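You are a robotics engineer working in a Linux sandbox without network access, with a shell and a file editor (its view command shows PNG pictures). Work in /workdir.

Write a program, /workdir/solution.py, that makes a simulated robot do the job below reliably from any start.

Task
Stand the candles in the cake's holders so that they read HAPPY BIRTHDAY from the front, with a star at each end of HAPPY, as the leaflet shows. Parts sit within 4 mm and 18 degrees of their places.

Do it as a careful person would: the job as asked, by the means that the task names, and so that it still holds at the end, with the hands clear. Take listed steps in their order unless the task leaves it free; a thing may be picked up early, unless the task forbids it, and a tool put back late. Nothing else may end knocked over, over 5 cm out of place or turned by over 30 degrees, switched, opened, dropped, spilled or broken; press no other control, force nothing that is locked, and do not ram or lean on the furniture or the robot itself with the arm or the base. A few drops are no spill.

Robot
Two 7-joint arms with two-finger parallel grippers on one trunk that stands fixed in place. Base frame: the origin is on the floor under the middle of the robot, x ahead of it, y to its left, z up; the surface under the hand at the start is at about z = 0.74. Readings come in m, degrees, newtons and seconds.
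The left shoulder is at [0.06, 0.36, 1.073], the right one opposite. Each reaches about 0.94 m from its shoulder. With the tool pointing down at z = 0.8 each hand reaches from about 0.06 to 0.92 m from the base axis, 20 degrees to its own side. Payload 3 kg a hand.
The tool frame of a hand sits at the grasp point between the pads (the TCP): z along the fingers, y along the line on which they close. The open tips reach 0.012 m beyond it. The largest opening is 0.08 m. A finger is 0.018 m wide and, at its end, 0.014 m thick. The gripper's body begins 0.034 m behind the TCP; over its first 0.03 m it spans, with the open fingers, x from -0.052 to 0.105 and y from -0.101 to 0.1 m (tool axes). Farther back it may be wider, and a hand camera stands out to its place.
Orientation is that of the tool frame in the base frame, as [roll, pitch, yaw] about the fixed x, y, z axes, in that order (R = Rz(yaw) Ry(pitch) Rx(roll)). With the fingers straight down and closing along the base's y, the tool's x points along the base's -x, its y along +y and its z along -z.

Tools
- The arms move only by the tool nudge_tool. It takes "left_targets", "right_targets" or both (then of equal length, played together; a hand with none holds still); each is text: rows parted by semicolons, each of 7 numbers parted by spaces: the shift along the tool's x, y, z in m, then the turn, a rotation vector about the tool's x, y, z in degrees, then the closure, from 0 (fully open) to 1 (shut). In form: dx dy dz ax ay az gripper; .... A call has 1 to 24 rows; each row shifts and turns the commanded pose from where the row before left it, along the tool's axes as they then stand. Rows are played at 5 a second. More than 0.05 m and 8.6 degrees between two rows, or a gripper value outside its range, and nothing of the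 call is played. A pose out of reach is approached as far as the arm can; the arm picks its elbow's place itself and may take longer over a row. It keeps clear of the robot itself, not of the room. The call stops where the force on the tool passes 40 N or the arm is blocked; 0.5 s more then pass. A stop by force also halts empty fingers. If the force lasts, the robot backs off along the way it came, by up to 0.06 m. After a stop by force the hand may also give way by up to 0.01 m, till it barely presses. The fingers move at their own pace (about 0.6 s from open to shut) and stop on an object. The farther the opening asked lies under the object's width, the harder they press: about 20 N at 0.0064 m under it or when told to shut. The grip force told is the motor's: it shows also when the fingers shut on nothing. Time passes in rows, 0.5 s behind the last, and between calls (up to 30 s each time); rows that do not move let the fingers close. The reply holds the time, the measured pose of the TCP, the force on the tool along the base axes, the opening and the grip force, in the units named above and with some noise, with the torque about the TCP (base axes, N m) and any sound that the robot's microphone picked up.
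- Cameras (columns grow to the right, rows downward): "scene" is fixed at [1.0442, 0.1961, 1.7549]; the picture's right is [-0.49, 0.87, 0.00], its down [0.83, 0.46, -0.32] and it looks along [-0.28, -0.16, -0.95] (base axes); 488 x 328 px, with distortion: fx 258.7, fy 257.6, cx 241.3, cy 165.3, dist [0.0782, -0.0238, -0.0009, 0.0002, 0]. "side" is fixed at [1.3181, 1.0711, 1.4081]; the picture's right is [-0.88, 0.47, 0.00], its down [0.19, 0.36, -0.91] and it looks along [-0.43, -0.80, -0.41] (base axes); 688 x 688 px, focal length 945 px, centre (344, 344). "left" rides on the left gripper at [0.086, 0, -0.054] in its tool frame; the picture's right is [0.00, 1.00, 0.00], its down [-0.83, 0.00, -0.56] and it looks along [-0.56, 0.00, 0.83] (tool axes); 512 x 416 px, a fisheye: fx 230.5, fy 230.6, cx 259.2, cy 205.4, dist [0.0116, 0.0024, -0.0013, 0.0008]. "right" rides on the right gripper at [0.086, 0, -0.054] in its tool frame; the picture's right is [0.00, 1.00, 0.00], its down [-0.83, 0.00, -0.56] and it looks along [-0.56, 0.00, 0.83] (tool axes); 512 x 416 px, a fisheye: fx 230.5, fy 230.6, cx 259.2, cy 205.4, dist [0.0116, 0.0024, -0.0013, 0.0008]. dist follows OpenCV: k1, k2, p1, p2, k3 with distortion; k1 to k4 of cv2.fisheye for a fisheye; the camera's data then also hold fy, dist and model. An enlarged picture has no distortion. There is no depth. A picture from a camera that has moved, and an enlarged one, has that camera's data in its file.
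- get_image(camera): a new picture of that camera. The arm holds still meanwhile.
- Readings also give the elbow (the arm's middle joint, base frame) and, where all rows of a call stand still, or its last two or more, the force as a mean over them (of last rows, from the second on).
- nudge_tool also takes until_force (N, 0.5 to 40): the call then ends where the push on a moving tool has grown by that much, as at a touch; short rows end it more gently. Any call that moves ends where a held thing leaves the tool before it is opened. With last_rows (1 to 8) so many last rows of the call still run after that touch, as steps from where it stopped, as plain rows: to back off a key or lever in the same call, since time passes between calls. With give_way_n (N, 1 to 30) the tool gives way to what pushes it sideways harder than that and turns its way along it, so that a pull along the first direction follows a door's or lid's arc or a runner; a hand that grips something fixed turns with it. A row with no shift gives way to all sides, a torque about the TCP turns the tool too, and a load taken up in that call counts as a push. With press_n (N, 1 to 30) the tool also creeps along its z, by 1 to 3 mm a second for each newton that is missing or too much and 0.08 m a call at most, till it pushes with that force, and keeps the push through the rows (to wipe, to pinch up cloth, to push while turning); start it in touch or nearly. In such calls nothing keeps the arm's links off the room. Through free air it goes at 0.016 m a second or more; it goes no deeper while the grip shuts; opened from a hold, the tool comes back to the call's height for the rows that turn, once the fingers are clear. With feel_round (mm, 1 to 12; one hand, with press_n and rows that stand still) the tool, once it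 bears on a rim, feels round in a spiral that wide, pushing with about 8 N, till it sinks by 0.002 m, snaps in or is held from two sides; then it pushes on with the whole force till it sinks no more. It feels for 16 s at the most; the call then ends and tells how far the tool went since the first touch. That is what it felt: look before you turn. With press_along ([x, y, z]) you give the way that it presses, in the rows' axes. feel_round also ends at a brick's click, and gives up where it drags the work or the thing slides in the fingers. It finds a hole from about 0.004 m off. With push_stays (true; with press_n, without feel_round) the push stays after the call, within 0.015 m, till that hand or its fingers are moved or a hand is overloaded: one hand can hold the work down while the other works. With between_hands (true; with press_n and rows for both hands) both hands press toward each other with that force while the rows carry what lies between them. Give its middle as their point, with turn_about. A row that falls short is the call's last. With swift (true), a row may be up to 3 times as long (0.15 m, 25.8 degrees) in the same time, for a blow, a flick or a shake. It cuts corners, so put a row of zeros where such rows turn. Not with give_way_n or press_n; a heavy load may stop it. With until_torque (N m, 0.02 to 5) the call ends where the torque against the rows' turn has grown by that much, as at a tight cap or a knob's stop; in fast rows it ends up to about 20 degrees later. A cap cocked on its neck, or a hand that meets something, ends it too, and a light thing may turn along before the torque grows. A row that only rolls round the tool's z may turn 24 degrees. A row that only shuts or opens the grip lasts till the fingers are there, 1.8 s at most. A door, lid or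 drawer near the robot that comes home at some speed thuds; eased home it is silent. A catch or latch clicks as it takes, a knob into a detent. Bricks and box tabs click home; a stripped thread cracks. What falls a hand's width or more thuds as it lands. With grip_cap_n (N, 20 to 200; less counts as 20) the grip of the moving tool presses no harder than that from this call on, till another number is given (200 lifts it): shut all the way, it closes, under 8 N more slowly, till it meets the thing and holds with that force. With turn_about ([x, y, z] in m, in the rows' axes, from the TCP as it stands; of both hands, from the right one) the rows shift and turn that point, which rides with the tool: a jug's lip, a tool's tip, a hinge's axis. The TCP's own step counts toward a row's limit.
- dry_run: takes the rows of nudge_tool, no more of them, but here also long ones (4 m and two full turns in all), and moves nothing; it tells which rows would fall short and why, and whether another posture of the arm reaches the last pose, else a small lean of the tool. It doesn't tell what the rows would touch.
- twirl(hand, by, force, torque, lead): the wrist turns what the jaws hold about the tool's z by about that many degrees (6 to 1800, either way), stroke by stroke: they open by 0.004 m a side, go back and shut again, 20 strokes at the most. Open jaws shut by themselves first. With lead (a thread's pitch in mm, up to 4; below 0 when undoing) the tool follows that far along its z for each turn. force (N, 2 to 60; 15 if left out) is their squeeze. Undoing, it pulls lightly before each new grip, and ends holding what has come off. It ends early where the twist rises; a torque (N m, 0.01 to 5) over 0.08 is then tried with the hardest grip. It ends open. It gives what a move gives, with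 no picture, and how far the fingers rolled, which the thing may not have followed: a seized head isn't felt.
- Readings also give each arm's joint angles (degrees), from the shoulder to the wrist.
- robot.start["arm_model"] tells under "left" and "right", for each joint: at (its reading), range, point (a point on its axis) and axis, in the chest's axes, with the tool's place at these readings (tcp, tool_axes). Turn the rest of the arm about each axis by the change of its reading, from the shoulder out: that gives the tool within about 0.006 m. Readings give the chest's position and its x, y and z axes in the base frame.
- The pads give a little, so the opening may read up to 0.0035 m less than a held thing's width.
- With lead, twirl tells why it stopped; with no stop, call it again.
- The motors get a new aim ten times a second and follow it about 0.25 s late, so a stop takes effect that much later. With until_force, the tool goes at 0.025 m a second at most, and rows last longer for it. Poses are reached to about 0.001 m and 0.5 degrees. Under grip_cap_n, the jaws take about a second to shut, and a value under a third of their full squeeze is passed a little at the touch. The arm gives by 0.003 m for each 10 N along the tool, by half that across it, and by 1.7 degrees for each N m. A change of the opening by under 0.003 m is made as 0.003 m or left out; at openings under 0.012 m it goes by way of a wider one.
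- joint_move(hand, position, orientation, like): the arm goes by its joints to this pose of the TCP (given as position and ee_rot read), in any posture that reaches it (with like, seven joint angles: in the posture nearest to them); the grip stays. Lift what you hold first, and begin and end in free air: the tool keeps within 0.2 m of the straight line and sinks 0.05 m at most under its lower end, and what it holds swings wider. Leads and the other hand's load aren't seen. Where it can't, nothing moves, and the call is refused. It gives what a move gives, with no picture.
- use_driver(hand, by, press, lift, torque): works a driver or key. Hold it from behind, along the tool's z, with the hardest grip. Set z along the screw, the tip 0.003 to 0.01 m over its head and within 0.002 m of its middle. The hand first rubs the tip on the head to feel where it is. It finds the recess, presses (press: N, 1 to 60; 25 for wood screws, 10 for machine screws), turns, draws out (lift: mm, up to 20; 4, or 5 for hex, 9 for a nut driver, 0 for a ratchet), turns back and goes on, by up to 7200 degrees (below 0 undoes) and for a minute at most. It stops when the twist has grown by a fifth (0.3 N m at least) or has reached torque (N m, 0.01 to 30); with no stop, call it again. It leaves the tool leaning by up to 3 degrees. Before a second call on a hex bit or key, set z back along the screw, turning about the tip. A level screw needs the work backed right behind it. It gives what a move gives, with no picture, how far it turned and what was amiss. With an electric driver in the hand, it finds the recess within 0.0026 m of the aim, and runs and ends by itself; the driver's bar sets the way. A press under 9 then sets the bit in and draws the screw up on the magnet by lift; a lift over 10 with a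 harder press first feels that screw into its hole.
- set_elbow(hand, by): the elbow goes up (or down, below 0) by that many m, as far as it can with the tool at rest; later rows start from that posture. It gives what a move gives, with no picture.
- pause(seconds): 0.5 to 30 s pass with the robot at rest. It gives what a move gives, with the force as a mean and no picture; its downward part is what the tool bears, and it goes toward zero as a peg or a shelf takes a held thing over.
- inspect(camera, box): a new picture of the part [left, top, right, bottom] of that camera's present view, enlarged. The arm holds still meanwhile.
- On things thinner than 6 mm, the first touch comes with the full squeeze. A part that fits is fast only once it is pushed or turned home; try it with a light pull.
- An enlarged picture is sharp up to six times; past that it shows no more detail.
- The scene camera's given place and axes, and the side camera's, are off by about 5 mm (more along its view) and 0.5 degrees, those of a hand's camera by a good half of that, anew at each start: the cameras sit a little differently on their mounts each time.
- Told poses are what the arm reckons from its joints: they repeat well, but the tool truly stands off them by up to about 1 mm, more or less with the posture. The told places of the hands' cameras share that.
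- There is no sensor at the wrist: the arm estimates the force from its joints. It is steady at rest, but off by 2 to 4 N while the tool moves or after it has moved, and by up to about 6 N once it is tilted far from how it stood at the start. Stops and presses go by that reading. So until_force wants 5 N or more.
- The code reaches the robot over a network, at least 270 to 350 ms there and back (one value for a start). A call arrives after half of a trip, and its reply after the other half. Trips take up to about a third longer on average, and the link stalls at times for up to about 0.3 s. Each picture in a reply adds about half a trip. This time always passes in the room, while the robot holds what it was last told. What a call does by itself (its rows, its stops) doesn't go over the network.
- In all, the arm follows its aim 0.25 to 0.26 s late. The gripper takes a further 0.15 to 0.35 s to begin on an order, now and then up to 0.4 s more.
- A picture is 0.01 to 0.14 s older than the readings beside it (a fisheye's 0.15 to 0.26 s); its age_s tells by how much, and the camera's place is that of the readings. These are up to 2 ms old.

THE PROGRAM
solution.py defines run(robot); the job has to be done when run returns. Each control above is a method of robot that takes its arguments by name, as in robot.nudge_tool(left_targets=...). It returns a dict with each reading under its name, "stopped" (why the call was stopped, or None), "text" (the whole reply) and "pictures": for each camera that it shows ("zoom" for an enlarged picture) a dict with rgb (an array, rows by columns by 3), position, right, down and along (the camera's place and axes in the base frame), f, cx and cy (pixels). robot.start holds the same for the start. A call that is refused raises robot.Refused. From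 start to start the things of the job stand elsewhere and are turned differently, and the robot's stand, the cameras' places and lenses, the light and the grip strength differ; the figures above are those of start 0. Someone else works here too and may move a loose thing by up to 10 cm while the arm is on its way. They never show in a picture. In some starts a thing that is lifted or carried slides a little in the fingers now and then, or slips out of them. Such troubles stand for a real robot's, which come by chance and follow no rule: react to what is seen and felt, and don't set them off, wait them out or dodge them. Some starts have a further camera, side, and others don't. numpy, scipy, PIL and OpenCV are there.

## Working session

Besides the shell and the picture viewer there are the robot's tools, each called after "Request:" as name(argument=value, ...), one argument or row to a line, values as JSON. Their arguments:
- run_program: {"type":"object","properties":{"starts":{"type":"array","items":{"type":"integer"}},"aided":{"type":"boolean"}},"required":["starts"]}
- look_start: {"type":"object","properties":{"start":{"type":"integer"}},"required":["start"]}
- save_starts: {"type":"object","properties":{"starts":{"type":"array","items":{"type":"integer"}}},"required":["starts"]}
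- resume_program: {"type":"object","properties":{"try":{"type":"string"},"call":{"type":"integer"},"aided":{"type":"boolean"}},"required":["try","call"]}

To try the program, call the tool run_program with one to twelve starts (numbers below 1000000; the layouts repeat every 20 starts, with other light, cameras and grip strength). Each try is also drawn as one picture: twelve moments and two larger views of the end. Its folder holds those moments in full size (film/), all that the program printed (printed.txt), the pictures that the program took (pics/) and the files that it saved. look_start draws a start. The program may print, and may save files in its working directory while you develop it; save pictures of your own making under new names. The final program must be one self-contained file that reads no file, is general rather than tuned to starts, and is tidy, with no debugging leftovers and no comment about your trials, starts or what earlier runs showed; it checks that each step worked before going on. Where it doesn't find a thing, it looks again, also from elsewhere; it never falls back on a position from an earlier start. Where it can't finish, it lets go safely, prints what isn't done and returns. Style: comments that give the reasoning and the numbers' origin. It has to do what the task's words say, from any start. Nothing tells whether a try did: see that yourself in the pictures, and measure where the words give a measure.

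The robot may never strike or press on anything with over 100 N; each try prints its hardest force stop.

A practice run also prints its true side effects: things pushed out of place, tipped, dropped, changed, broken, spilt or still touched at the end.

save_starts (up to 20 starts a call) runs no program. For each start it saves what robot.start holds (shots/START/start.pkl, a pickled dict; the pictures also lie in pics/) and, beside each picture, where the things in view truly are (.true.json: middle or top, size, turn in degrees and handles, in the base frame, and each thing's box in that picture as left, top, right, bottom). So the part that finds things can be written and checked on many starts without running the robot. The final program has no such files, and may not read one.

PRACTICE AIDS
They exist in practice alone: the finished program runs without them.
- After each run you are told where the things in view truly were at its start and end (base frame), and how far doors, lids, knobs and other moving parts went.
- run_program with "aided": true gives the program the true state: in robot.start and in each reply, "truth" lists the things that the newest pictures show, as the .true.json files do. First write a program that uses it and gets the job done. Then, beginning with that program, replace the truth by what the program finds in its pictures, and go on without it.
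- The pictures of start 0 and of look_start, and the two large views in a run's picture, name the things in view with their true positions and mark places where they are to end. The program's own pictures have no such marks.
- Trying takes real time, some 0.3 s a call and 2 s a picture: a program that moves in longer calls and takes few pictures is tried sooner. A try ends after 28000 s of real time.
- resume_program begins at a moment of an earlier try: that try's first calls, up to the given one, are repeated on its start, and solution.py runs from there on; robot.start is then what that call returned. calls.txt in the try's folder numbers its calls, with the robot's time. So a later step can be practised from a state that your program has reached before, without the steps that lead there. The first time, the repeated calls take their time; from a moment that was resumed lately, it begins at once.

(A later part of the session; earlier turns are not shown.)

```bash
cd /workdir; ls; wc -l sol.py; cat sol.py
```

```text
aided_v1.py
base.py
ds.py
dv.py
exp.py
mont.py
my
pics
reach.py
runs
see.py
shots
sol.py
solution.py
start0
t1.py
t10.py
t11.py
t2.py
t3.py
t4.py
t5.py
t6.py
t7.py
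t8.py
t9.py
util.py
750 sol.py
"""Stand the letter candles in the cake's holders, so that they read HAPPY BIRTHDAY.

The hand cameras find the cake, the racks and the candles by laying models of their edges on the
pictures. A candle is pinched by its faces from above, carried upright, and let go with its pin most
of the way down the holder. Before each grasp and each insertion the hand looks again from close by,
and afterwards it looks whether the candle sits. Lengths are in m and angles in degrees.
"""

from collections import Counter, namedtuple
from itertools import product

import cv2
import numpy as np
from numpy.linalg import inv, norm
from scipy.ndimage import gaussian_filter1d
from scipy.optimize import least_squares
from scipy.spatial.distance import cdist
from scipy.spatial.transform import Rotation

MM = 0.001
X_AXIS, Y_AXIS, Z_AXIS = np.eye(3)

# The holders are numbered from the left as seen from the front, the back row first.
TEXT = "*HAPPY*" + "BIRTHDAY"
# The leaflet's steps: HAPPY, the stars, BIRTH, DAY.
ORDER = (1, 2, 3, 4, 5, 0, 6, 7, 8, 9, 10, 11, 12, 13, 14)


class Trouble(Exception):
    """Something isn't as it was last seen, so the table has to be looked over again."""


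# ---------------------------------------------------------------- poses (4 x 4 matrices)


def pose(position=(0, 0, 0), turn=(0, 0, 0)):
    """A pose from a position and a rotation vector."""
    T = np.eye(4)
    T[:3, :3] = Rotation.from_rotvec(turn, degrees=True).as_matrix()
    T[:3, 3] = position
    return T


def yawed(angle):
    return pose(turn=(0, 0, angle))


def raised(T, height):
    return pose((0, 0, height)) @ T


def swung(turn, height):
    """A turn about the point at this height on the z axis."""
    return pose((0, 0, height), turn) @ pose((0, 0, -height))


def place(T, points):
    return np.asarray(points) @ T[:3, :3].T + T[:3, 3]


def heading(T):
    return np.degrees(np.arctan2(T[1, 0], T[0, 0]))


def difference(A, B):
    """The shift and the rotation vector that lead from A to B, in A's axes."""
    D = inv(A) @ B
    return np.r_[D[:3, 3], Rotation.from_matrix(D[:3, :3]).as_rotvec(degrees=True)]


def unit(v):
    return v / np.maximum(norm(v, axis=-1, keepdims=True), 1e-12)


def hidden(points, eye, blocks):
    """Which points lie behind or in one of the blocks: (pose, lower corner, upper corner)."""
    result = np.zeros(len(points), bool)
    for T, *corners in blocks:
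        start, end = place(inv(T), points), place(inv(T), eye)
        crossing = (np.array(corners)[:, None] - start) / (end - start + 1e-12)
        enter, leave = crossing.min(0).max(1), crossing.max(0).min(1)
        result |= (enter < leave) & (leave > 0) & (enter < 1)
    return result


# ---------------------------------------------------------------- shapes
# A shape tells which of its edges an eye sees, as rows of point and tangent in its own frame.
# All sizes of the parts were measured in enlarged pictures.

EDGE_STEP = 0.8 * MM
CORNERS = np.array([(1, 1), (1, -1), (-1, -1), (-1, 1), (1, 1)])


def line(a, b, step=EDGE_STEP):
    n = max(1, round(norm(b - a) / step))
    return np.c_[a + np.outer((np.arange(n) + 0.5) / n, b - a), np.tile(unit(b - a), (n, 1))]


def rims(seats):
    """The top of a holder or socket is a ring, 14 mm across with a funnel of 8 mm."""
    t = np.linspace(0, 2 * np.pi, 20, endpoint=False)
    out, along = np.c_[np.cos(t), np.sin(t), 0 * t], np.c_[-np.sin(t), np.cos(t), 0 * t]
    return np.vstack([np.c_[seat + radius * out, along] for seat in seats for radius in (7 * MM, 4 * MM)])


def bowl(start, top, bottom, width=None):
    """The right half of an ellipse, as a stroke of a letter."""
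    t, half = np.linspace(0, np.pi, 25), (top - bottom) / 2
    return list(zip(start + (width or half) * np.sin(t), bottom + half + half * np.cos(t)))


# Centre lines of the letters' strokes: mm to the right of and above the middle of the foot's underside.
LOW, TOP = 6.8, 31.8
STROKES = {
    "H": [[(-8, LOW), (-8, TOP)], [(8, LOW), (8, TOP)], [(-8, 19.6), (8, 19.6)]],
    "A": [[(-9, LOW), (0, TOP), (9, LOW)], [(-6.3, 13.9), (6.3, 13.9)]],
    "P": [[(-7, LOW), (-7, TOP), *bowl(1, TOP, 17.6), (-7, 17.6)]],
    "Y": [[(-9, TOP), (0, 19.2), (9, TOP)], [(0, 19.2), (0, LOW)]],
    "B": [[(-7, LOW), (-7, TOP), *bowl(0.3, TOP, 19.6), (-7, 19.6), *bowl(2, 19.6, LOW), (-7, LOW)]],
    "I": [[(-6, TOP), (6, TOP)], [(0, TOP), (0, LOW)], [(-6, LOW), (6, LOW)]],
    "R": [[(-7, LOW), (-7, TOP), *bowl(0.85, TOP, 18.3), (-7, 18.3)], [(0.4, 18.3), (8.5, LOW)]],
    "T": [[(-8.7, TOP), (8.7, TOP)], [(0, TOP), (0, LOW)]],
    "D": [[(-7.2, LOW), (-7.2, TOP), *bowl(-1.5, TOP, LOW, 9.8), (-7.2, LOW)]],
}
HALF_STAR = [(0, 34), (3.4, 25), (11.6, 24.9), (5.6, 18.4), (7, 9), (1.6, 12.4), (1.6, 3.7)]
FOOT = [(-10.7, 1.5), (10.7, 1.5), (10.7, 2.8), (-10.7, 2.8)]
WICK_AT = {"H": -8, "Y": -9, "P": -3.3, "B": -3.3, "R": -3.1, "D": -3.7}
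HUES = {"R": 0, "D": 22, "A": 27, "*": 36, "P": 45, "Y": 100, "T": 173, "B": 210, "I": 268, "H": 338}
HALF_THICK, LETTER_TOP, WICK_TOP, PIN_LENGTH = 3.95 * MM, 35 * MM, 42 * MM, 12 * MM
CANDLE_BOX = (-HALF_THICK, -12.5 * MM, 0), (HALF_THICK, 12.5 * MM, LETTER_TOP)


class CandleShape:
    """A letter on a white foot, with a wick. Frame: x out of its face, z up from the foot's underside."""

    CELL, ORIGIN, SIZE = 0.05 * MM, np.array([-16, -2]) * MM, (640, 800)  # the grid it is drawn on

    def __init__(self, kind):
        if kind == "*":
            letter = self.draw([HALF_STAR + [(-w, u) for w, u in HALF_STAR[::-1]]], 1.1, filled=True)
        else:
            letter = self.draw(STROKES[kind], 3.2)
        foot = self.draw([FOOT], 1.5, filled=True)
        self.hue, self.wick = HUES[kind], WICK_AT.get(kind, 0) * MM * Y_AXIS
        self.core = cv2.erode(letter | foot, np.ones((9, 9), np.uint8))
        self.loops = [*self.outlines(letter, HALF_THICK), *self.outlines(foot, HALF_THICK - 0.2 * MM)]
        cells = 30 * np.argwhere(cv2.erode(letter, np.ones((50, 50), np.uint8))[::30, ::30])[:, ::-1]
        self.wax = np.c_[np.zeros(len(cells)), cells * self.CELL + self.ORIGIN]

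    def draw(self, strokes, radius, filled=False):
        drawing = np.zeros(self.SIZE[::-1], np.uint8)
        cells = [np.int32(np.round((np.array(stroke) * MM - self.ORIGIN) / self.CELL)) for stroke in strokes]
        if filled:
            cv2.fillPoly(drawing, cells, 1)
        return cv2.polylines(drawing, cells, filled, 1, round(2 * radius * MM / self.CELL))

    def outlines(self, drawing, half_thick):
        for contour in cv2.findContours(drawing, cv2.RETR_LIST, cv2.CHAIN_APPROX_NONE)[0]:
            flat = gaussian_filter1d(contour[:, 0] * self.CELL + self.ORIGIN, 6, axis=0, mode="wrap")[::2]
            points = np.c_[np.zeros(len(flat)), flat]
            yield np.c_[points, unit(np.roll(points, -1, 0) - np.roll(points, 1, 0))], half_thick

    def edges(self, eye):
        parts = []
        for loop, half_thick in self.loops:
            across = np.r_[half_thick, np.zeros(5)]
            parts += [loop[::8] + across, loop[::8] - across]
            # Where the narrow side turns away from the eye, its horizon runs across the thickness.
            facing = np.cross(loop[:, 3:], eye - loop[:, :3])[:, 0] > 0
            parts += [line((p - across)[:3], (p + across)[:3]) for p in loop[facing != np.roll(facing, 1)]]
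        aside = 0.6 * MM * unit(np.cross(eye - self.wick, Z_AXIS))
        base, tip = self.wick + (LETTER_TOP + MM) * Z_AXIS, self.wick + WICK_TOP * Z_AXIS
        end = tip + np.cross(aside, Z_AXIS)
        parts += [line(base + aside, tip + aside), line(base - aside, tip - aside), line(end - aside, end + aside)]
        edges = np.vstack(parts)
        # An edge is out of sight if the walk from it toward the eye leads through the candle.
        walk = edges[:, None, :3] + unit(eye - edges[:, None, :3]) * np.arange(0.5, 42, 0.8)[:, None] * MM
        cell = np.clip(np.int32((walk[..., 1:] - self.ORIGIN) / self.CELL), 0, np.subtract(self.SIZE, 1))
        return edges[~((abs(walk[..., 0]) < HALF_THICK) & (self.core[cell[..., 1], cell[..., 0]] > 0)).any(1)]


CANDLES = {kind: CandleShape(kind) for kind in HUES}
Candle = namedtuple("Candle", "kind turn")  # turn: about its pin, from facing the stand's front


class Stand:
    """The cake or a rack, with the candles in its seats. Frame: x to the front, z = 0 at the seats' rims."""

    def __init__(self, T):
        self.pose, self.holds = T, {}

    def seat(self, n, turn=0):
        return self.pose @ pose(self.seats[n], (0, 0, turn))

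    def candle(self, n):
        return self.seat(n, self.holds[n].turn)

    def blocks(self, but=None):
        return [(self.candle(n), *CANDLE_BOX) for n in self.holds if n != but]

    def border_lines(self, step):
        corners = np.c_[CORNERS * self.border, [self.border_z] * 5]
        return [line(a, b, step) for a, b in zip(corners, corners[1:])]

    def edges(self, eye):
        edges = self.bare_edges(eye)
        return edges[~hidden(place(self.pose, edges[:, :3]), place(self.pose, eye), self.blocks())]

    def summits(self, but=None):
        """Points that a hand coming from above would meet first."""
        points = [place(self.pose, np.vstack(self.border_lines(0.01))[:, :3] + 6 * MM * Z_AXIS)]
        for n in self.holds.keys() - {but}:
            tops = [(0, w * MM, LETTER_TOP) for w in (-11, 0, 11)]
            points.append(place(self.candle(n), [*tops, CANDLES[self.holds[n].kind].wick + WICK_TOP * Z_AXIS]))
        return np.vstack(points)


class Cake(Stand):
    height = 0.74 + 0.078  # the table, and the holders' rims above it
    seats = np.array([(-0.030, (i - 3) * 0.031, 0) for i in range(7)]
                     + [(0.028, (i - 3.5) * 0.031, 0) for i in range(8)])
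    border, border_z = np.array([0.0705, 0.1355]), -0.011  # the middles of the pink beads round the top
    # From afar: more magenta (red and blue over green) on the border than 15 mm inside it.
    tint, tinted, plain = np.array([0.5, -1, 0.5]), 0, -0.015

    def bare_edges(self, eye):
        rows = [row[8:-8] for row in self.border_lines(0.0015)]  # less the round corners
        for row in rows:
            # A row of beads passes for a tube of 3.7 mm radius; its horizon against the icing is the edge.
            sideways = unit(np.cross(eye - row[0, :3], row[0, 3:]))
            row[:, :3] -= 3.7 * MM * sideways * np.sign(sideways[:2] @ row[:, :2].mean(0))
        return np.vstack([rims(self.seats), *rows])


class Rack(Stand):
    height = 0.74 + 0.026
    seats = np.array([(x, y, 0) for y in (-0.034, 0.034) for x in (-0.081, -0.027, 0.027, 0.081)])
    border, border_z = np.array([0.110, 0.0697]), -0.013  # the edge of the board's top
    # From afar: darker and redder 10 mm inside the border than 10 mm outside it.
    tint, tinted, plain = np.array([0.5, -1, 0]), -0.01, 0.01

    def bare_edges(self, eye):
        # Brown on brown, the sockets' rims show only from close by.
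        return np.vstack(self.border_lines(0.002) + ([rims(self.seats)] if eye[2] < 0.25 else []))


# ---------------------------------------------------------------- pictures

# Neighbouring edge points share their errors, so a whole outline counts as 60 readings to a pixel.
EDGE_TRUST = 60
# A model that lies right scores 0.35 to 0.6 (see View.agreement), one that lies elsewhere about 0.1.
MATCH = 0.25


def sample(image, uv):
    """The image's values at pixel places in an array of any shape; zero outside."""
    flat = np.float32(uv.reshape(-1, 2))
    padded = np.pad(flat, ((0, -len(flat) % 1024), (0, 0))).reshape(-1, 1024, 2)
    values = cv2.remap(image, padded, None, cv2.INTER_LINEAR)
    return values.reshape(-1, *image.shape[2:])[: len(flat)].reshape(*uv.shape[:-1], *image.shape[2:])


def camera_pose(picture):
    T = pose(picture["position"])
    T[:3, :3] = np.transpose([picture["right"], picture["down"], picture["along"]])
    return T


def project(picture, camera, points):
    """Pixel places of points for a hand's camera: a fisheye, or without distortion when enlarged."""
    local = (points - camera[:3, 3]) @ camera[:3, :3]
    xy = local[..., :2] / np.maximum(local[..., 2:], 1e-3)
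    if picture.get("model") == "fisheye":
        radius = norm(xy, axis=-1, keepdims=True) + 1e-9
        angle = np.arctan(radius)
        xy = xy * angle * np.polyval([*picture["dist"][::-1], 1], angle**2) / radius
    return xy * (picture["f"], picture.get("fy", picture["f"])) + (picture["cx"], picture["cy"])


class View:
    """A picture in which shapes are sought. `blocks` stand in the line of sight."""

    def __init__(self, picture, correction, blocks):
        self.picture, self.blocks = picture, blocks
        self.camera = camera_pose(picture) @ correction
        self.eye = self.camera[:3, 3]
        # In logarithms an edge is as strong in a shadow as in the light; the 25 tames the grain in black.
        self.log = np.log(np.float32(picture["rgb"]) + 25)
        grey = self.log.mean(2, keepdims=True)
        channels = cv2.GaussianBlur(np.dstack([grey, 1.5 * (self.log - grey)]), (0, 0), 1.0)
        gx, gy = (cv2.Sobel(channels, -1, *order, scale=1 / 8) for order in ((1, 0), (0, 1)))
        xx, xy, yy = (gx * gx).sum(2), (gx * gy).sum(2), (gy * gy).sum(2)
        self.tensor = np.dstack([xx, 2 * xy, yy])
        self.grain = 6 * float(np.median(xx + yy)) + 1e-5  # most pixels lie on no edge
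        # The edges' direction as a vector of twice their angle: of length 1 on a clear edge, 0 in mere grain.
        strongest = cv2.dilate(xx + yy, np.ones((5, 5)))
        self.direction = np.dstack([xx - yy, 2 * xy]) / (strongest + self.grain)[..., None]

    def project(self, points):
        return project(self.picture, self.camera, points)

    def pixel_size(self, T):
        return norm(T[:3, 3] - self.eye) / self.picture["f"]

    def shows(self, points):
        uv = self.project(points)
        inside = ((uv > 4) & (uv < np.array(self.log.shape[1::-1]) - 5)).all(1)
        return inside & ~hidden(points, self.eye, self.blocks)

    def edges(self, shape, T):
        """The shape's edge points in sight (in its frame), their normals in the picture, their weights."""
        edges = shape.edges(place(inv(T), self.eye))
        edges = edges[self.shows(place(T, edges[:, :3]))]
        points, uv = edges[:, :3], self.project(place(T, edges[:, :3]))
        run = self.project(place(T, points + EDGE_STEP * edges[:, 3:])) - uv
        normals, length = unit(run)[:, ::-1] * (1, -1), norm(run, axis=1)
        # Edges count by their length in the picture, and once where several fall together. The few edges
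        # that run one way count about as much as the many that run another: each kind fixes one direction.
        parallel, longest = (normals @ normals.T) ** 8, length.max(initial=1)
< truncated lines 349-475 >
...t__(self, robot, name):
        self.robot, self.name, self.side = robot, name, 1 if name == "left" else -1
        self.readings, self.closure = robot.start, OPEN
        self.shoulder = np.add(robot.start["chest position"], (0.06, 0.36 * self.side, 0))
        self.lens = robot.start["pictures"][name]
        self.mount = inv(self.pose) @ camera_pose(self.lens)
        self.correction = None  # from the camera's told pose to its true one, once calibrated
        self.kind, self.grip = None, None  # the candle held, and its pose in the tool's frame

    @property
    def pose(self):
        T = pose(self.readings[self.name + "_position"])
        T[:3, :3] = Rotation.from_euler("xyz", self.readings[self.name + "_ee_rot"], degrees=True).as_matrix()
        return T

    @property
    def width(self):
        return self.readings[self.name + "_width"]

    def upright(self, position, yaw=90):
        """Fingers down; the camera points away from the robot at yaw 0, to this hand's side at 90."""
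        return pose(position, (0, 0, self.side * yaw)) @ pose(turn=(180, 0, 0))

    def yaw(self, T):
        return (self.side * heading(T) + 45) % 360 - 45

    def grasp(self, lean):
        """The tool's pose in a candle's frame: pads on its faces, leaning in their plane for more reach."""
        return self.upright((0, 0, GRIP_HEIGHT)) @ pose(turn=(0, -lean, 0))

    def stretch(self, T):
        """The distance from shoulder to wrist with the tool at T."""
        to_wrist = place(T, (0, 0, -WRIST_BEHIND)) - self.shoulder
        along = to_wrist @ T[:3, 2]
        return np.hypot(np.sqrt(to_wrist @ to_wrist - along**2) - WRIST_OFFSET, along)

    def reaches(self, T):
        ahead, aside = (T[:3, 3] - self.shoulder)[:2]
        last_joint = self.yaw(T) - 180 + np.degrees(np.arctan2(-self.side * aside, ahead))
        return self.stretch(T) < LONGEST_STRETCH and last_joint < LAST_JOINT_END - 8

    def within_reach(self, T, stretch=LONGEST_STRETCH):
        while self.stretch(T) > stretch:
            T = pose(2 * MM * unit((self.shoulder - T[:3, 3]) * (1, 1, 0))) @ T
        return T

    def play(self, rows, **options):
        """Play rows of shift and turn, and tell why the call was stopped, if it was."""
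        for first in range(0, len(rows), 24):
            text = "; ".join(" ".join(f"{v:.5f}" for v in (*row, self.closure)) for row in rows[first:first + 24])
            self.readings = self.robot.nudge_tool(**{self.name + "_targets": text}, **options)
            if self.readings["stopped"]:
                return self.readings["stopped"]
        return None

    def rows(self, waypoints, step):
        rows, now = [], self.pose
        for goal in waypoints:
            shift, turn = np.split(difference(now, goal), 2)
            n = int(max(norm(shift) / step, norm(turn) / 8)) + 1  # a row may turn 8.6 degrees
            rows += [np.r_[shift / n @ pose(turn=turn * i / n)[:3, :3], turn / n] for i in range(n)]
            now = goal
        return rows + [np.zeros(6)]  # the arm and the pictures lag by a row

    def move(self, *waypoints, step=0.04):
        stopped = self.play(self.rows(waypoints, step))
        if stopped or norm(difference(self.pose, waypoints[-1])[:3]) > 0.015:
            raise Trouble(f"the {self.name} hand didn't get where it was sent ({stopped})")

    def settle(self, T):
        """Friction leaves the arm about 1 mm off its aim, which a small second move takes up."""
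        for _ in range(3):
            if norm(difference(self.pose, T)[:3]) < 0.5 * MM:
                break
            self.move(T)

    def lower(self, T, step):
        """Go to T gently, ending at a touch; tell how far short of it the hand has stayed."""
        self.play(self.rows([T], step), until_force=8)
        return norm(difference(self.pose, T)[:3])

    def travel(self, goal):
        """Up, across and down; the wrist turns the way that its range allows."""
        start = self.pose
        level = max(start[2, 3], goal[2, 3], CARRY_Z)
        first, last = raised(start, level - start[2, 3]), raised(goal, level - goal[2, 3])
        halfway = self.upright((first[:3, 3] + last[:3, 3]) / 2, (self.yaw(start) + self.yaw(goal)) / 2)
        path = [first, halfway, last] if abs(self.yaw(start) - self.yaw(goal)) > 135 else [first, last]
        self.move(*(self.within_reach(T) for T in [*path, goal]))

    def set_jaws(self, closure):
        self.closure = closure
        self.play([np.zeros(6)], grip_cap_n=20)  # the least there is, and plenty for a candle

    def pinches_candle(self):
        return 5.5 * MM < self.width < 9.5 * MM

    def blocks(self):
        """What of the gripper and its load stands in the camera's way."""
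        boxes, gap = [PALM], self.width / 2 + MM
        for side in (-1, 1):
            boxes += [((-0.0095, side * gap, -0.006), (0.0095, side * (gap + 0.014), 0.0125)),
                      ((-0.011, side * (gap + 0.004), -0.037), (0.011, side * (gap + 0.034), -0.006))]
        return [(self.pose, *box) for box in boxes]

    def look(self, at=None, size=None, blocks=()):
        """The camera's whole picture, or an enlarged one of `size` across round the point `at`."""
        correction = np.eye(4) if self.correction is None else self.correction
        if at is None:
            picture = self.robot.get_image(camera=self.name)["pictures"][self.name]
        else:
            camera = self.pose @ self.mount @ correction
            half = min(self.lens["f"] * size / 2 / norm(at - camera[:3, 3]), 200)
            middle = np.clip(project(self.lens, camera, at), half, np.array(self.lens["rgb"].shape[1::-1]) - half)
            box = [int(v) for v in (*(middle - half), *(middle + half))]
            picture = self.robot.inspect(camera=self.name, box=box)["pictures"]["zoom"]
        return View(picture, correction, [*self.blocks(), *blocks])

    def look_at_candle(self, T, blocks):
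        return self.look(place(T, (0, 0, 0.017)), 0.07, blocks)


# ---------------------------------------------------------------- the job

Seat = namedtuple("Seat", "stand n")
# One hand takes a candle from seat to seat: its lean, and the candle's tilt at each end.
Leg = namedtuple("Leg", "cost hand source target lean tilts")

# Where the hands look over the table from: x, and y to their own side.
VANTAGES = (0.62, 0.36), (0.52, 0.22), (0.72, 0.28)
HOVER = 0.04  # over the grasp; the finger tips are then 9 mm over the wick
ABOVE_RIM = PIN_LENGTH + 8 * MM  # of the foot, for the last look before the pin goes in
# The pin has 0.4 mm of play. Let go 4 mm short, it slides home by itself, and nothing presses on the cake.
RELEASE = 4 * MM


def tilted(angle):
    """A candle's top tipped toward the robot, within the play of its pin (up to 5 degrees)."""
    return swung((0, -angle, 0), -0.009)


class Job:
    def __init__(self, robot):
        self.hands = [Hand(robot, "left"), Hand(robot, "right")]
        self.cake, self.racks = None, []

    @property
    def stands(self):
        return [self.cake, *self.racks]

    def nearer_hand(self, T):
        middle = self.cake.pose[1, 3] if self.cake else 0
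        return self.hands[0 if T[1, 3] >= middle else 1]

    def park(self, hand):
        """Beside the racks, clear of the other hand and of the leaflet. From here the way up is free."""
        if self.cake:
            hand.travel(hand.upright(place(self.cake.pose, (-0.02, hand.side * 0.42, 0.17))))

    def go_high(self, hand, x, y, yaw=90):
        if hand.pose[2, 3] < HIGH_Z - 0.01:
            self.park(hand)
        hand.travel(hand.within_reach(hand.upright((x, y, HIGH_Z), yaw), EASY_STRETCH))

    # ------------------------------------------------------------ looking over the table

    def survey(self):
        """Find the cake, the racks and every candle, from further vantages if some are missing."""
        for x, y in VANTAGES:
            for hand in self.hands:
                self.go_high(hand, x, hand.side * y)
            views = [hand.look() for hand in self.hands]
            for hand in self.hands:
                self.go_high(hand, 0.6, hand.side * 0.5)
            if not self.find_cake(views):
                continue
            for hand in self.hands:
                if hand.correction is None:
                    self.calibrate(hand)
            if self.cake.holds:
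                self.read(self.cake)
            self.find_racks(views)
            if not self.missing():
                return
        if self.cake is None:
            raise Trouble("the cake wasn't found")

    def missing(self):
        seen = [c.kind for stand in self.stands for c in stand.holds.values()] + [h.kind for h in self.hands]
        return Counter(TEXT) - Counter(seen)

    def find_cake(self, views):
        spots = sorted((spot for view in views for spot in view.spot(Cake)), key=lambda spot: -spot[0])
        for _, T in spots[:4]:
            hand, cake = self.nearer_hand(T), Cake(T)
            cake.holds = self.cake.holds if self.cake else {}
            self.go_high(hand, *T[:2, 3])
            score, cake.pose = hand.look(T[:3, 3], 0.34).locate(cake, T, 0.03, 15)
            self.go_high(hand, 0.6, hand.side * 0.5)
            if score > MATCH:
                self.cake = cake
                return True
        return False

    def calibrate(self, hand):
        """The camera sits some mm and 0.3 degrees off its told pose. Seen with the wrist turned four
        ways, the holders come out at one and the same place only under the right correction."""
        cake, sightings = self.cake, []
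        self.park(hand)
        over = place(cake.pose, (0, hand.side * 0.02, 0.115))
        for yaw, aside, down in ((180, 0, 0), (90, 0, 0), (45, 0, 0), (90, 0.05, 0.015)):
            hand.travel(hand.within_reach(hand.upright(over + (0, hand.side * aside, -down), yaw), 0.69))
            view = hand.look()
            T = view.search(cake, [cake.pose], (0.015, 0.015, 0.009))
            T = view.refine(cake, T, (5 * MM, 5 * MM, 5 * MM, 1, 1, 2))
            seats = cake.seats[view.shows(place(T, cake.seats))]
            if view.score(cake, T) < MATCH:
                raise Trouble("the cake isn't where it was seen")
            sightings.append((view, seats, view.project(place(T, seats))))
        self.park(hand)

        def unpack(x):
            return pose(x[:3] * 4 * MM, x[3:6] * 0.35), cake.pose @ pose((*x[6:8] * 0.01, 0), (0, 0, x[8]))

        def misfit(x):
            correction, T = unpack(x)
            pixels = [project(v.picture, v.camera @ correction, place(T, seats)) - uv for v, seats, uv in sightings]
            return np.r_[np.vstack(pixels).ravel() / 0.3, x]  # in units of their usual errors

        fit = least_squares(misfit, np.zeros(9), loss="soft_l1")
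        if np.median(abs(fit.fun)) > 2:
            raise Trouble("the views of the cake don't agree")
        hand.correction, cake.pose = unpack(fit.x)

    def find_racks(self, views):
        self.racks = []
        spots = [view.locate(Rack(T), T, 0.03, 15) for view in views for _, T in view.spot(Rack)[:6]]
        for score, T in sorted(spots, key=lambda spot: -spot[0])[:6]:
            if score < 0.2 or len(self.racks) == 2:
                break
            if all(norm(difference(stand.pose, T)[:2]) > 0.13 for stand in self.stands):  # a rack's width
                rack = Rack(T)
                if self.read(rack):
                    self.racks.append(rack)

    def read(self, stand):
        """Look at a stand from behind, where the letters show, and note what stands in each seat."""
        hand = self.nearer_hand(stand.pose)
        self.go_high(hand, *place(stand.pose, (-0.21, 0, 0))[:2], 180)
        view = hand.look(stand.pose[:3, 3], 0.29)
        self.go_high(hand, 0.6, hand.side * 0.5)
        score, stand.pose = view.locate(stand, stand.pose, 0.03, 6)
        if score < MATCH:
            return False
        stand.holds = {}
        for n in range(len(stand.seats)):
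            sightings = []
            for (kind, shape), turn in product(CANDLES.items(), (0, 180)):
                expected = stand.seat(n, turn)
                if view.has_colour(shape, expected) and (turn == 0 or kind in "BDPR"):  # the rest have no back
                    score, T = view.locate(shape, expected, 3 * MM)
                    sightings.append((score, Candle(kind, turn + difference(expected, T)[5])))
            if sightings and max(sightings)[0] > MATCH:
                stand.holds[n] = max(sightings)[1]
        return True

    # ------------------------------------------------------------ planning

    def stance(self, hand, candle, lean, tilts, but):
        """The cheapest (cost, tilt) with which the hand reaches this candle's pose and touches nothing."""
        options = []
        summits = np.vstack([stand.summits(but.n if stand is but.stand else None) for stand in self.stands])
        for tilt in tilts:
            T = candle @ tilted(tilt) @ hand.grasp(lean)
            local = place(inv(T), summits)
            if hand.reaches(T) and not any(((local > low) & (local < high)).all(1).any() for low, high in HAND_BOXES):
                # Fully stretched, the arm follows less well and its elbow sinks toward the leaflet.
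                options.append(((tilt / 3) ** 2 + (max(hand.stretch(T) - EASY_STRETCH, 0) / 0.004) ** 2, tilt))
        return min(options, default=(np.inf, 0))

    def best_leg(self, hand, source, turn, target):
        legs = []
        for lean in (0, -4, -8, 4, 7, 10, 13):
            pick = self.stance(hand, source.stand.seat(source.n, turn), lean, (0, 1.5, 3), source)
            put = self.stance(hand, raised(target.stand.seat(target.n), RELEASE), lean, (0, 2.5, 5), source)
            legs.append(Leg((lean / 10) ** 2 + pick[0] + put[0], hand, source, target, lean, (pick[1], put[1])))
            if legs[-1].cost == 0:
                break
        return min(legs, key=lambda leg: leg.cost)

    def spare_seats(self):
        """Seats in which a candle has been seen to stand, or will: there surely is a socket."""
        return [seat for seat in self.known_seats if seat.n not in seat.stand.holds]

    def route(self, source, target):
        """The cost and the first leg of the best way: direct, or by a seat from which the other hand goes on."""
        turn = source.stand.holds[source.n].turn
        leg = min((self.best_leg(hand, source, turn, target) for hand in self.hands), key=lambda leg: leg.cost)
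        routes = [(leg.cost, leg)]
        if leg.cost > RELAY_COST:
            for relay, (one, other) in product(self.spare_seats(), (self.hands, self.hands[::-1])):
                first = self.best_leg(one, source, turn, relay)
                if first.cost < leg.cost:
                    routes.append((RELAY_COST + first.cost + self.best_leg(other, relay, 0, target).cost, first))
        return min(routes, key=lambda route: route[0])
```

```bash
cd /workdir; sed -n 345,480p sol.py
```

```text
            scores = self.agreement(place(T, points[few] + grid[:, None]), normals[few], weights[few],
                                    0.5 * step / self.pixel_size(T))
            if scores.max() > best_score:
                best_score, best = scores.max(), T @ pose(grid[scores.argmax()])
        return best

    def gaps(self, uv, normals, reach):
        """How far along each normal the picture's edge lies (pixels), and how clear and near it is."""
        offsets = np.arange(-reach - 0.5, reach + 0.6, 0.5)
        nx, ny = normals.T
        tensors = sample(self.tensor, uv[:, None] + offsets[:, None] * normals[:, None])
        strength = np.einsum("nkc,nc->nk", tensors, np.c_[nx * nx, nx * ny, ny * ny])
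        before, here, after = strength[:, :-2], strength[:, 1:-1], strength[:, 2:]
        peaks = (here > before) & (here >= after)
        quality = peaks * here / (here + self.grain) * np.exp(-((offsets[1:-1] / reach) ** 2))
        summit = offsets[1:-1] + peaks * 0.25 * (before - after) / np.minimum(before + after - 2 * here, -1e-12)
        best = np.arange(len(uv)), quality.argmax(1)
        return summit[best], quality[best]

    def refine(self, shape, T, spread, expected=None):
        """Pull the shape's edges onto the picture's. `spread` (shift and turn in the shape's axes) tells
        how far the pose may lie from the expected one, and so settles what the picture leaves open."""
        expected = T if expected is None else expected
        free = np.flatnonzero(spread)
        ways = np.diag(spread)[free]
        for reach in (5, 4, 3, 3, 2, 2):
            points, normals, weights = self.edges(shape, T)
            if len(points) <= 10:
                break
            uv = self.project(place(T, points))
            gaps, quality = self.gaps(uv, normals, reach)
            slopes = np.array([((self.project(place(T @ pose(d[:3], d[3:]), points)) - uv) * normals).sum(1)
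                               for d in ways / 100]) * 100
            off, step = difference(expected, T)[free] / np.take(spread, free), np.zeros(len(free))
            for _ in range(4):  # least squares, in which edges that don't fit count less and less
                trust = EDGE_TRUST * weights * quality / (1 + (3 * (gaps - step @ slopes) / reach) ** 2)
                step = np.linalg.solve((slopes * trust) @ slopes.T + np.eye(len(free)), slopes * trust @ gaps - off)
            T = T @ pose(*np.split(step @ ways, 2))
        return T

    def locate(self, shape, T, reach, turn=0):
        """Score and pose of a thing that stands at T's height, within `reach` and `turn` of T."""
        while True:
            starts = [T @ yawed(a) for a in np.linspace(-turn, turn, 7)] if turn else [T]
            T = self.search(shape, starts, (reach, reach, 0))
            if turn <= 6 and reach < 60 * self.pixel_size(T):  # else the grid was too coarse to refine from
                break
            reach, turn = reach / 3, turn / 3
        T = self.refine(shape, T, (5 * MM, 5 * MM, 0, 0, 0, 2))
        return self.score(shape, T), T

    def has_colour(self, shape, T):
        """Whether the candle's wax shows its hue there. Light and cameras shift a hue by up to 10 degrees."""
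        points = place(T, shape.wax)
        points = points[self.shows(points)]
        if not len(points):
            return False
        colour = np.median(sample(self.picture["rgb"], self.project(points)), axis=0)
        hue = cv2.cvtColor(np.float32([[colour]]), cv2.COLOR_RGB2HSV)[0, 0, 0]
        return abs((hue - shape.hue + 180) % 360 - 180) < 20

    def spot(self, kind):
        """Where on the whole table a stand of this kind may be: (contrast, pose), the best first."""
        cell = 0.004
        x, y = np.meshgrid(np.arange(0.3, 1.05, cell), np.arange(-0.7, 0.7, cell), indexing="ij")
        points = np.stack([x, y, np.full_like(x, kind.height + kind.border_z)], -1).reshape(-1, 3)
        top = sample(np.float32(self.log @ kind.tint), self.project(points))
        top = np.where(self.shows(points), top, np.median(top)).reshape(x.shape)
        turns, contrast = np.arange(-60, 61, 4), []
        for turn in turns:
            sides = []
            for ends in zip(CORNERS, CORNERS[1:]):
                bands = np.zeros((2, 91, 91), np.float32)
                for band, margin in zip(bands, (kind.tinted, kind.plain)):
                    stretch = (ends * (kind.border + margin)) @ yawed(turn)[:2, :2].T
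                    cv2.polylines(band, [np.int32(np.round(stretch[:, ::-1] / cell + 45))], False, 1)
                sides.append(cv2.filter2D(top, -1, bands[0] / bands[0].sum() - bands[1] / bands[1].sum()))
            contrast.append(np.min(sides, axis=0))  # all four sides have to be there
        best, turn = np.max(contrast, axis=0), turns[np.argmax(contrast, axis=0)]
        peaks = np.argwhere((best == cv2.dilate(best, np.ones((41, 41)))) & (best > 0.01))
        found = [(best[i, j], pose((x[i, j], y[i, j], kind.height), (0, 0, turn[i, j]))) for i, j in peaks]
        return sorted(found, key=lambda item: -item[0])


# ---------------------------------------------------------------- the hands

OPEN, AJAR, SHUT = 0.0, 0.7, 1.0  # ajar is 24 mm: 8 mm of room on each side, yet clear of the other row
GRIP_HEIGHT = 23 * MM  # the pads then cover the letter's middle, and the tips stay 11 mm over the rim
CARRY_Z = Cake.height + WICK_TOP + PIN_LENGTH + GRIP_HEIGHT + 0.02  # a held pin passes 20 mm over the wicks
HIGH_Z = 1.07  # the leaflet stands 1.01 high, between the robot and the cake
# From the arm's model: the wrist lies 0.207 behind the tool and 0.088 toward the shoulder, and at most
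# 0.7194 from the shoulder. The last joint ends 119 degrees from where the camera points at the shoulder.
WRIST_BEHIND, WRIST_OFFSET, LONGEST_STRETCH, EASY_STRETCH, LAST_JOINT_END = 0.2071, 0.088, 0.7175, 0.706, 119
# The gripper as boxes in the tool's frame, with 2 to 3 mm to spare: palm, motor and bracket, camera.
PALM = (-0.026, -0.104, -0.14), (0.026, 0.104, -0.034)
HAND_BOXES = PALM, ((-0.055, -0.025, -0.14), (0.06, 0.025, -0.032)), ((0.06, -0.025, -0.14), (0.098, 0.025, -0.037))


class Hand:
    """One arm with its gripper and camera."""

    def __init__(self, robot, name):
        self.robot, self.name, self.side = robot, name, 1 if name == "left" else -1
        self.readings, self.closure = robot.start, OPEN
        self.shoulder = np.add(robot.start["chest position"], (0.06, 0.36 * self.side, 0))
        self.lens = robot.start["pictures"][name]
        self.mount = inv(self.pose) @ camera_pose(self.lens)
        self.correction = None  # from the camera's told pose to its true one, once calibrated
        self.kind, self.grip = None, None  # the candle held, and its pose in the tool's frame

    @property
    def pose(self):
        T = pose(self.readings[self.name + "_position"])
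        T[:3, :3] = Rotation.from_euler("xyz", self.readings[self.name + "_ee_rot"], degrees=True).as_matrix()
        return T

    @property
    def width(self):
        return self.readings[self.name + "_width"]

    def upright(self, position, yaw=90):
        """Fingers down; the camera points away from the robot at yaw 0, to this hand's side at 90."""
        return pose(position, (0, 0, self.side * yaw)) @ pose(turn=(180, 0, 0))

    def yaw(self, T):
        return (self.side * heading(T) + 45) % 360 - 45

    def grasp(self, lean):
        """The tool's pose in a candle's frame: pads on its faces, leaning in their plane for more reach."""
        return self.upright((0, 0, GRIP_HEIGHT)) @ pose(turn=(0, -lean, 0))

    def stretch(self, T):
        """The distance from shoulder to wrist with the tool at T."""
        to_wrist = place(T, (0, 0, -WRIST_BEHIND)) - self.shoulder
        along = to_wrist @ T[:3, 2]
        return np.hypot(np.sqrt(to_wrist @ to_wrist - along**2) - WRIST_OFFSET, along)
```

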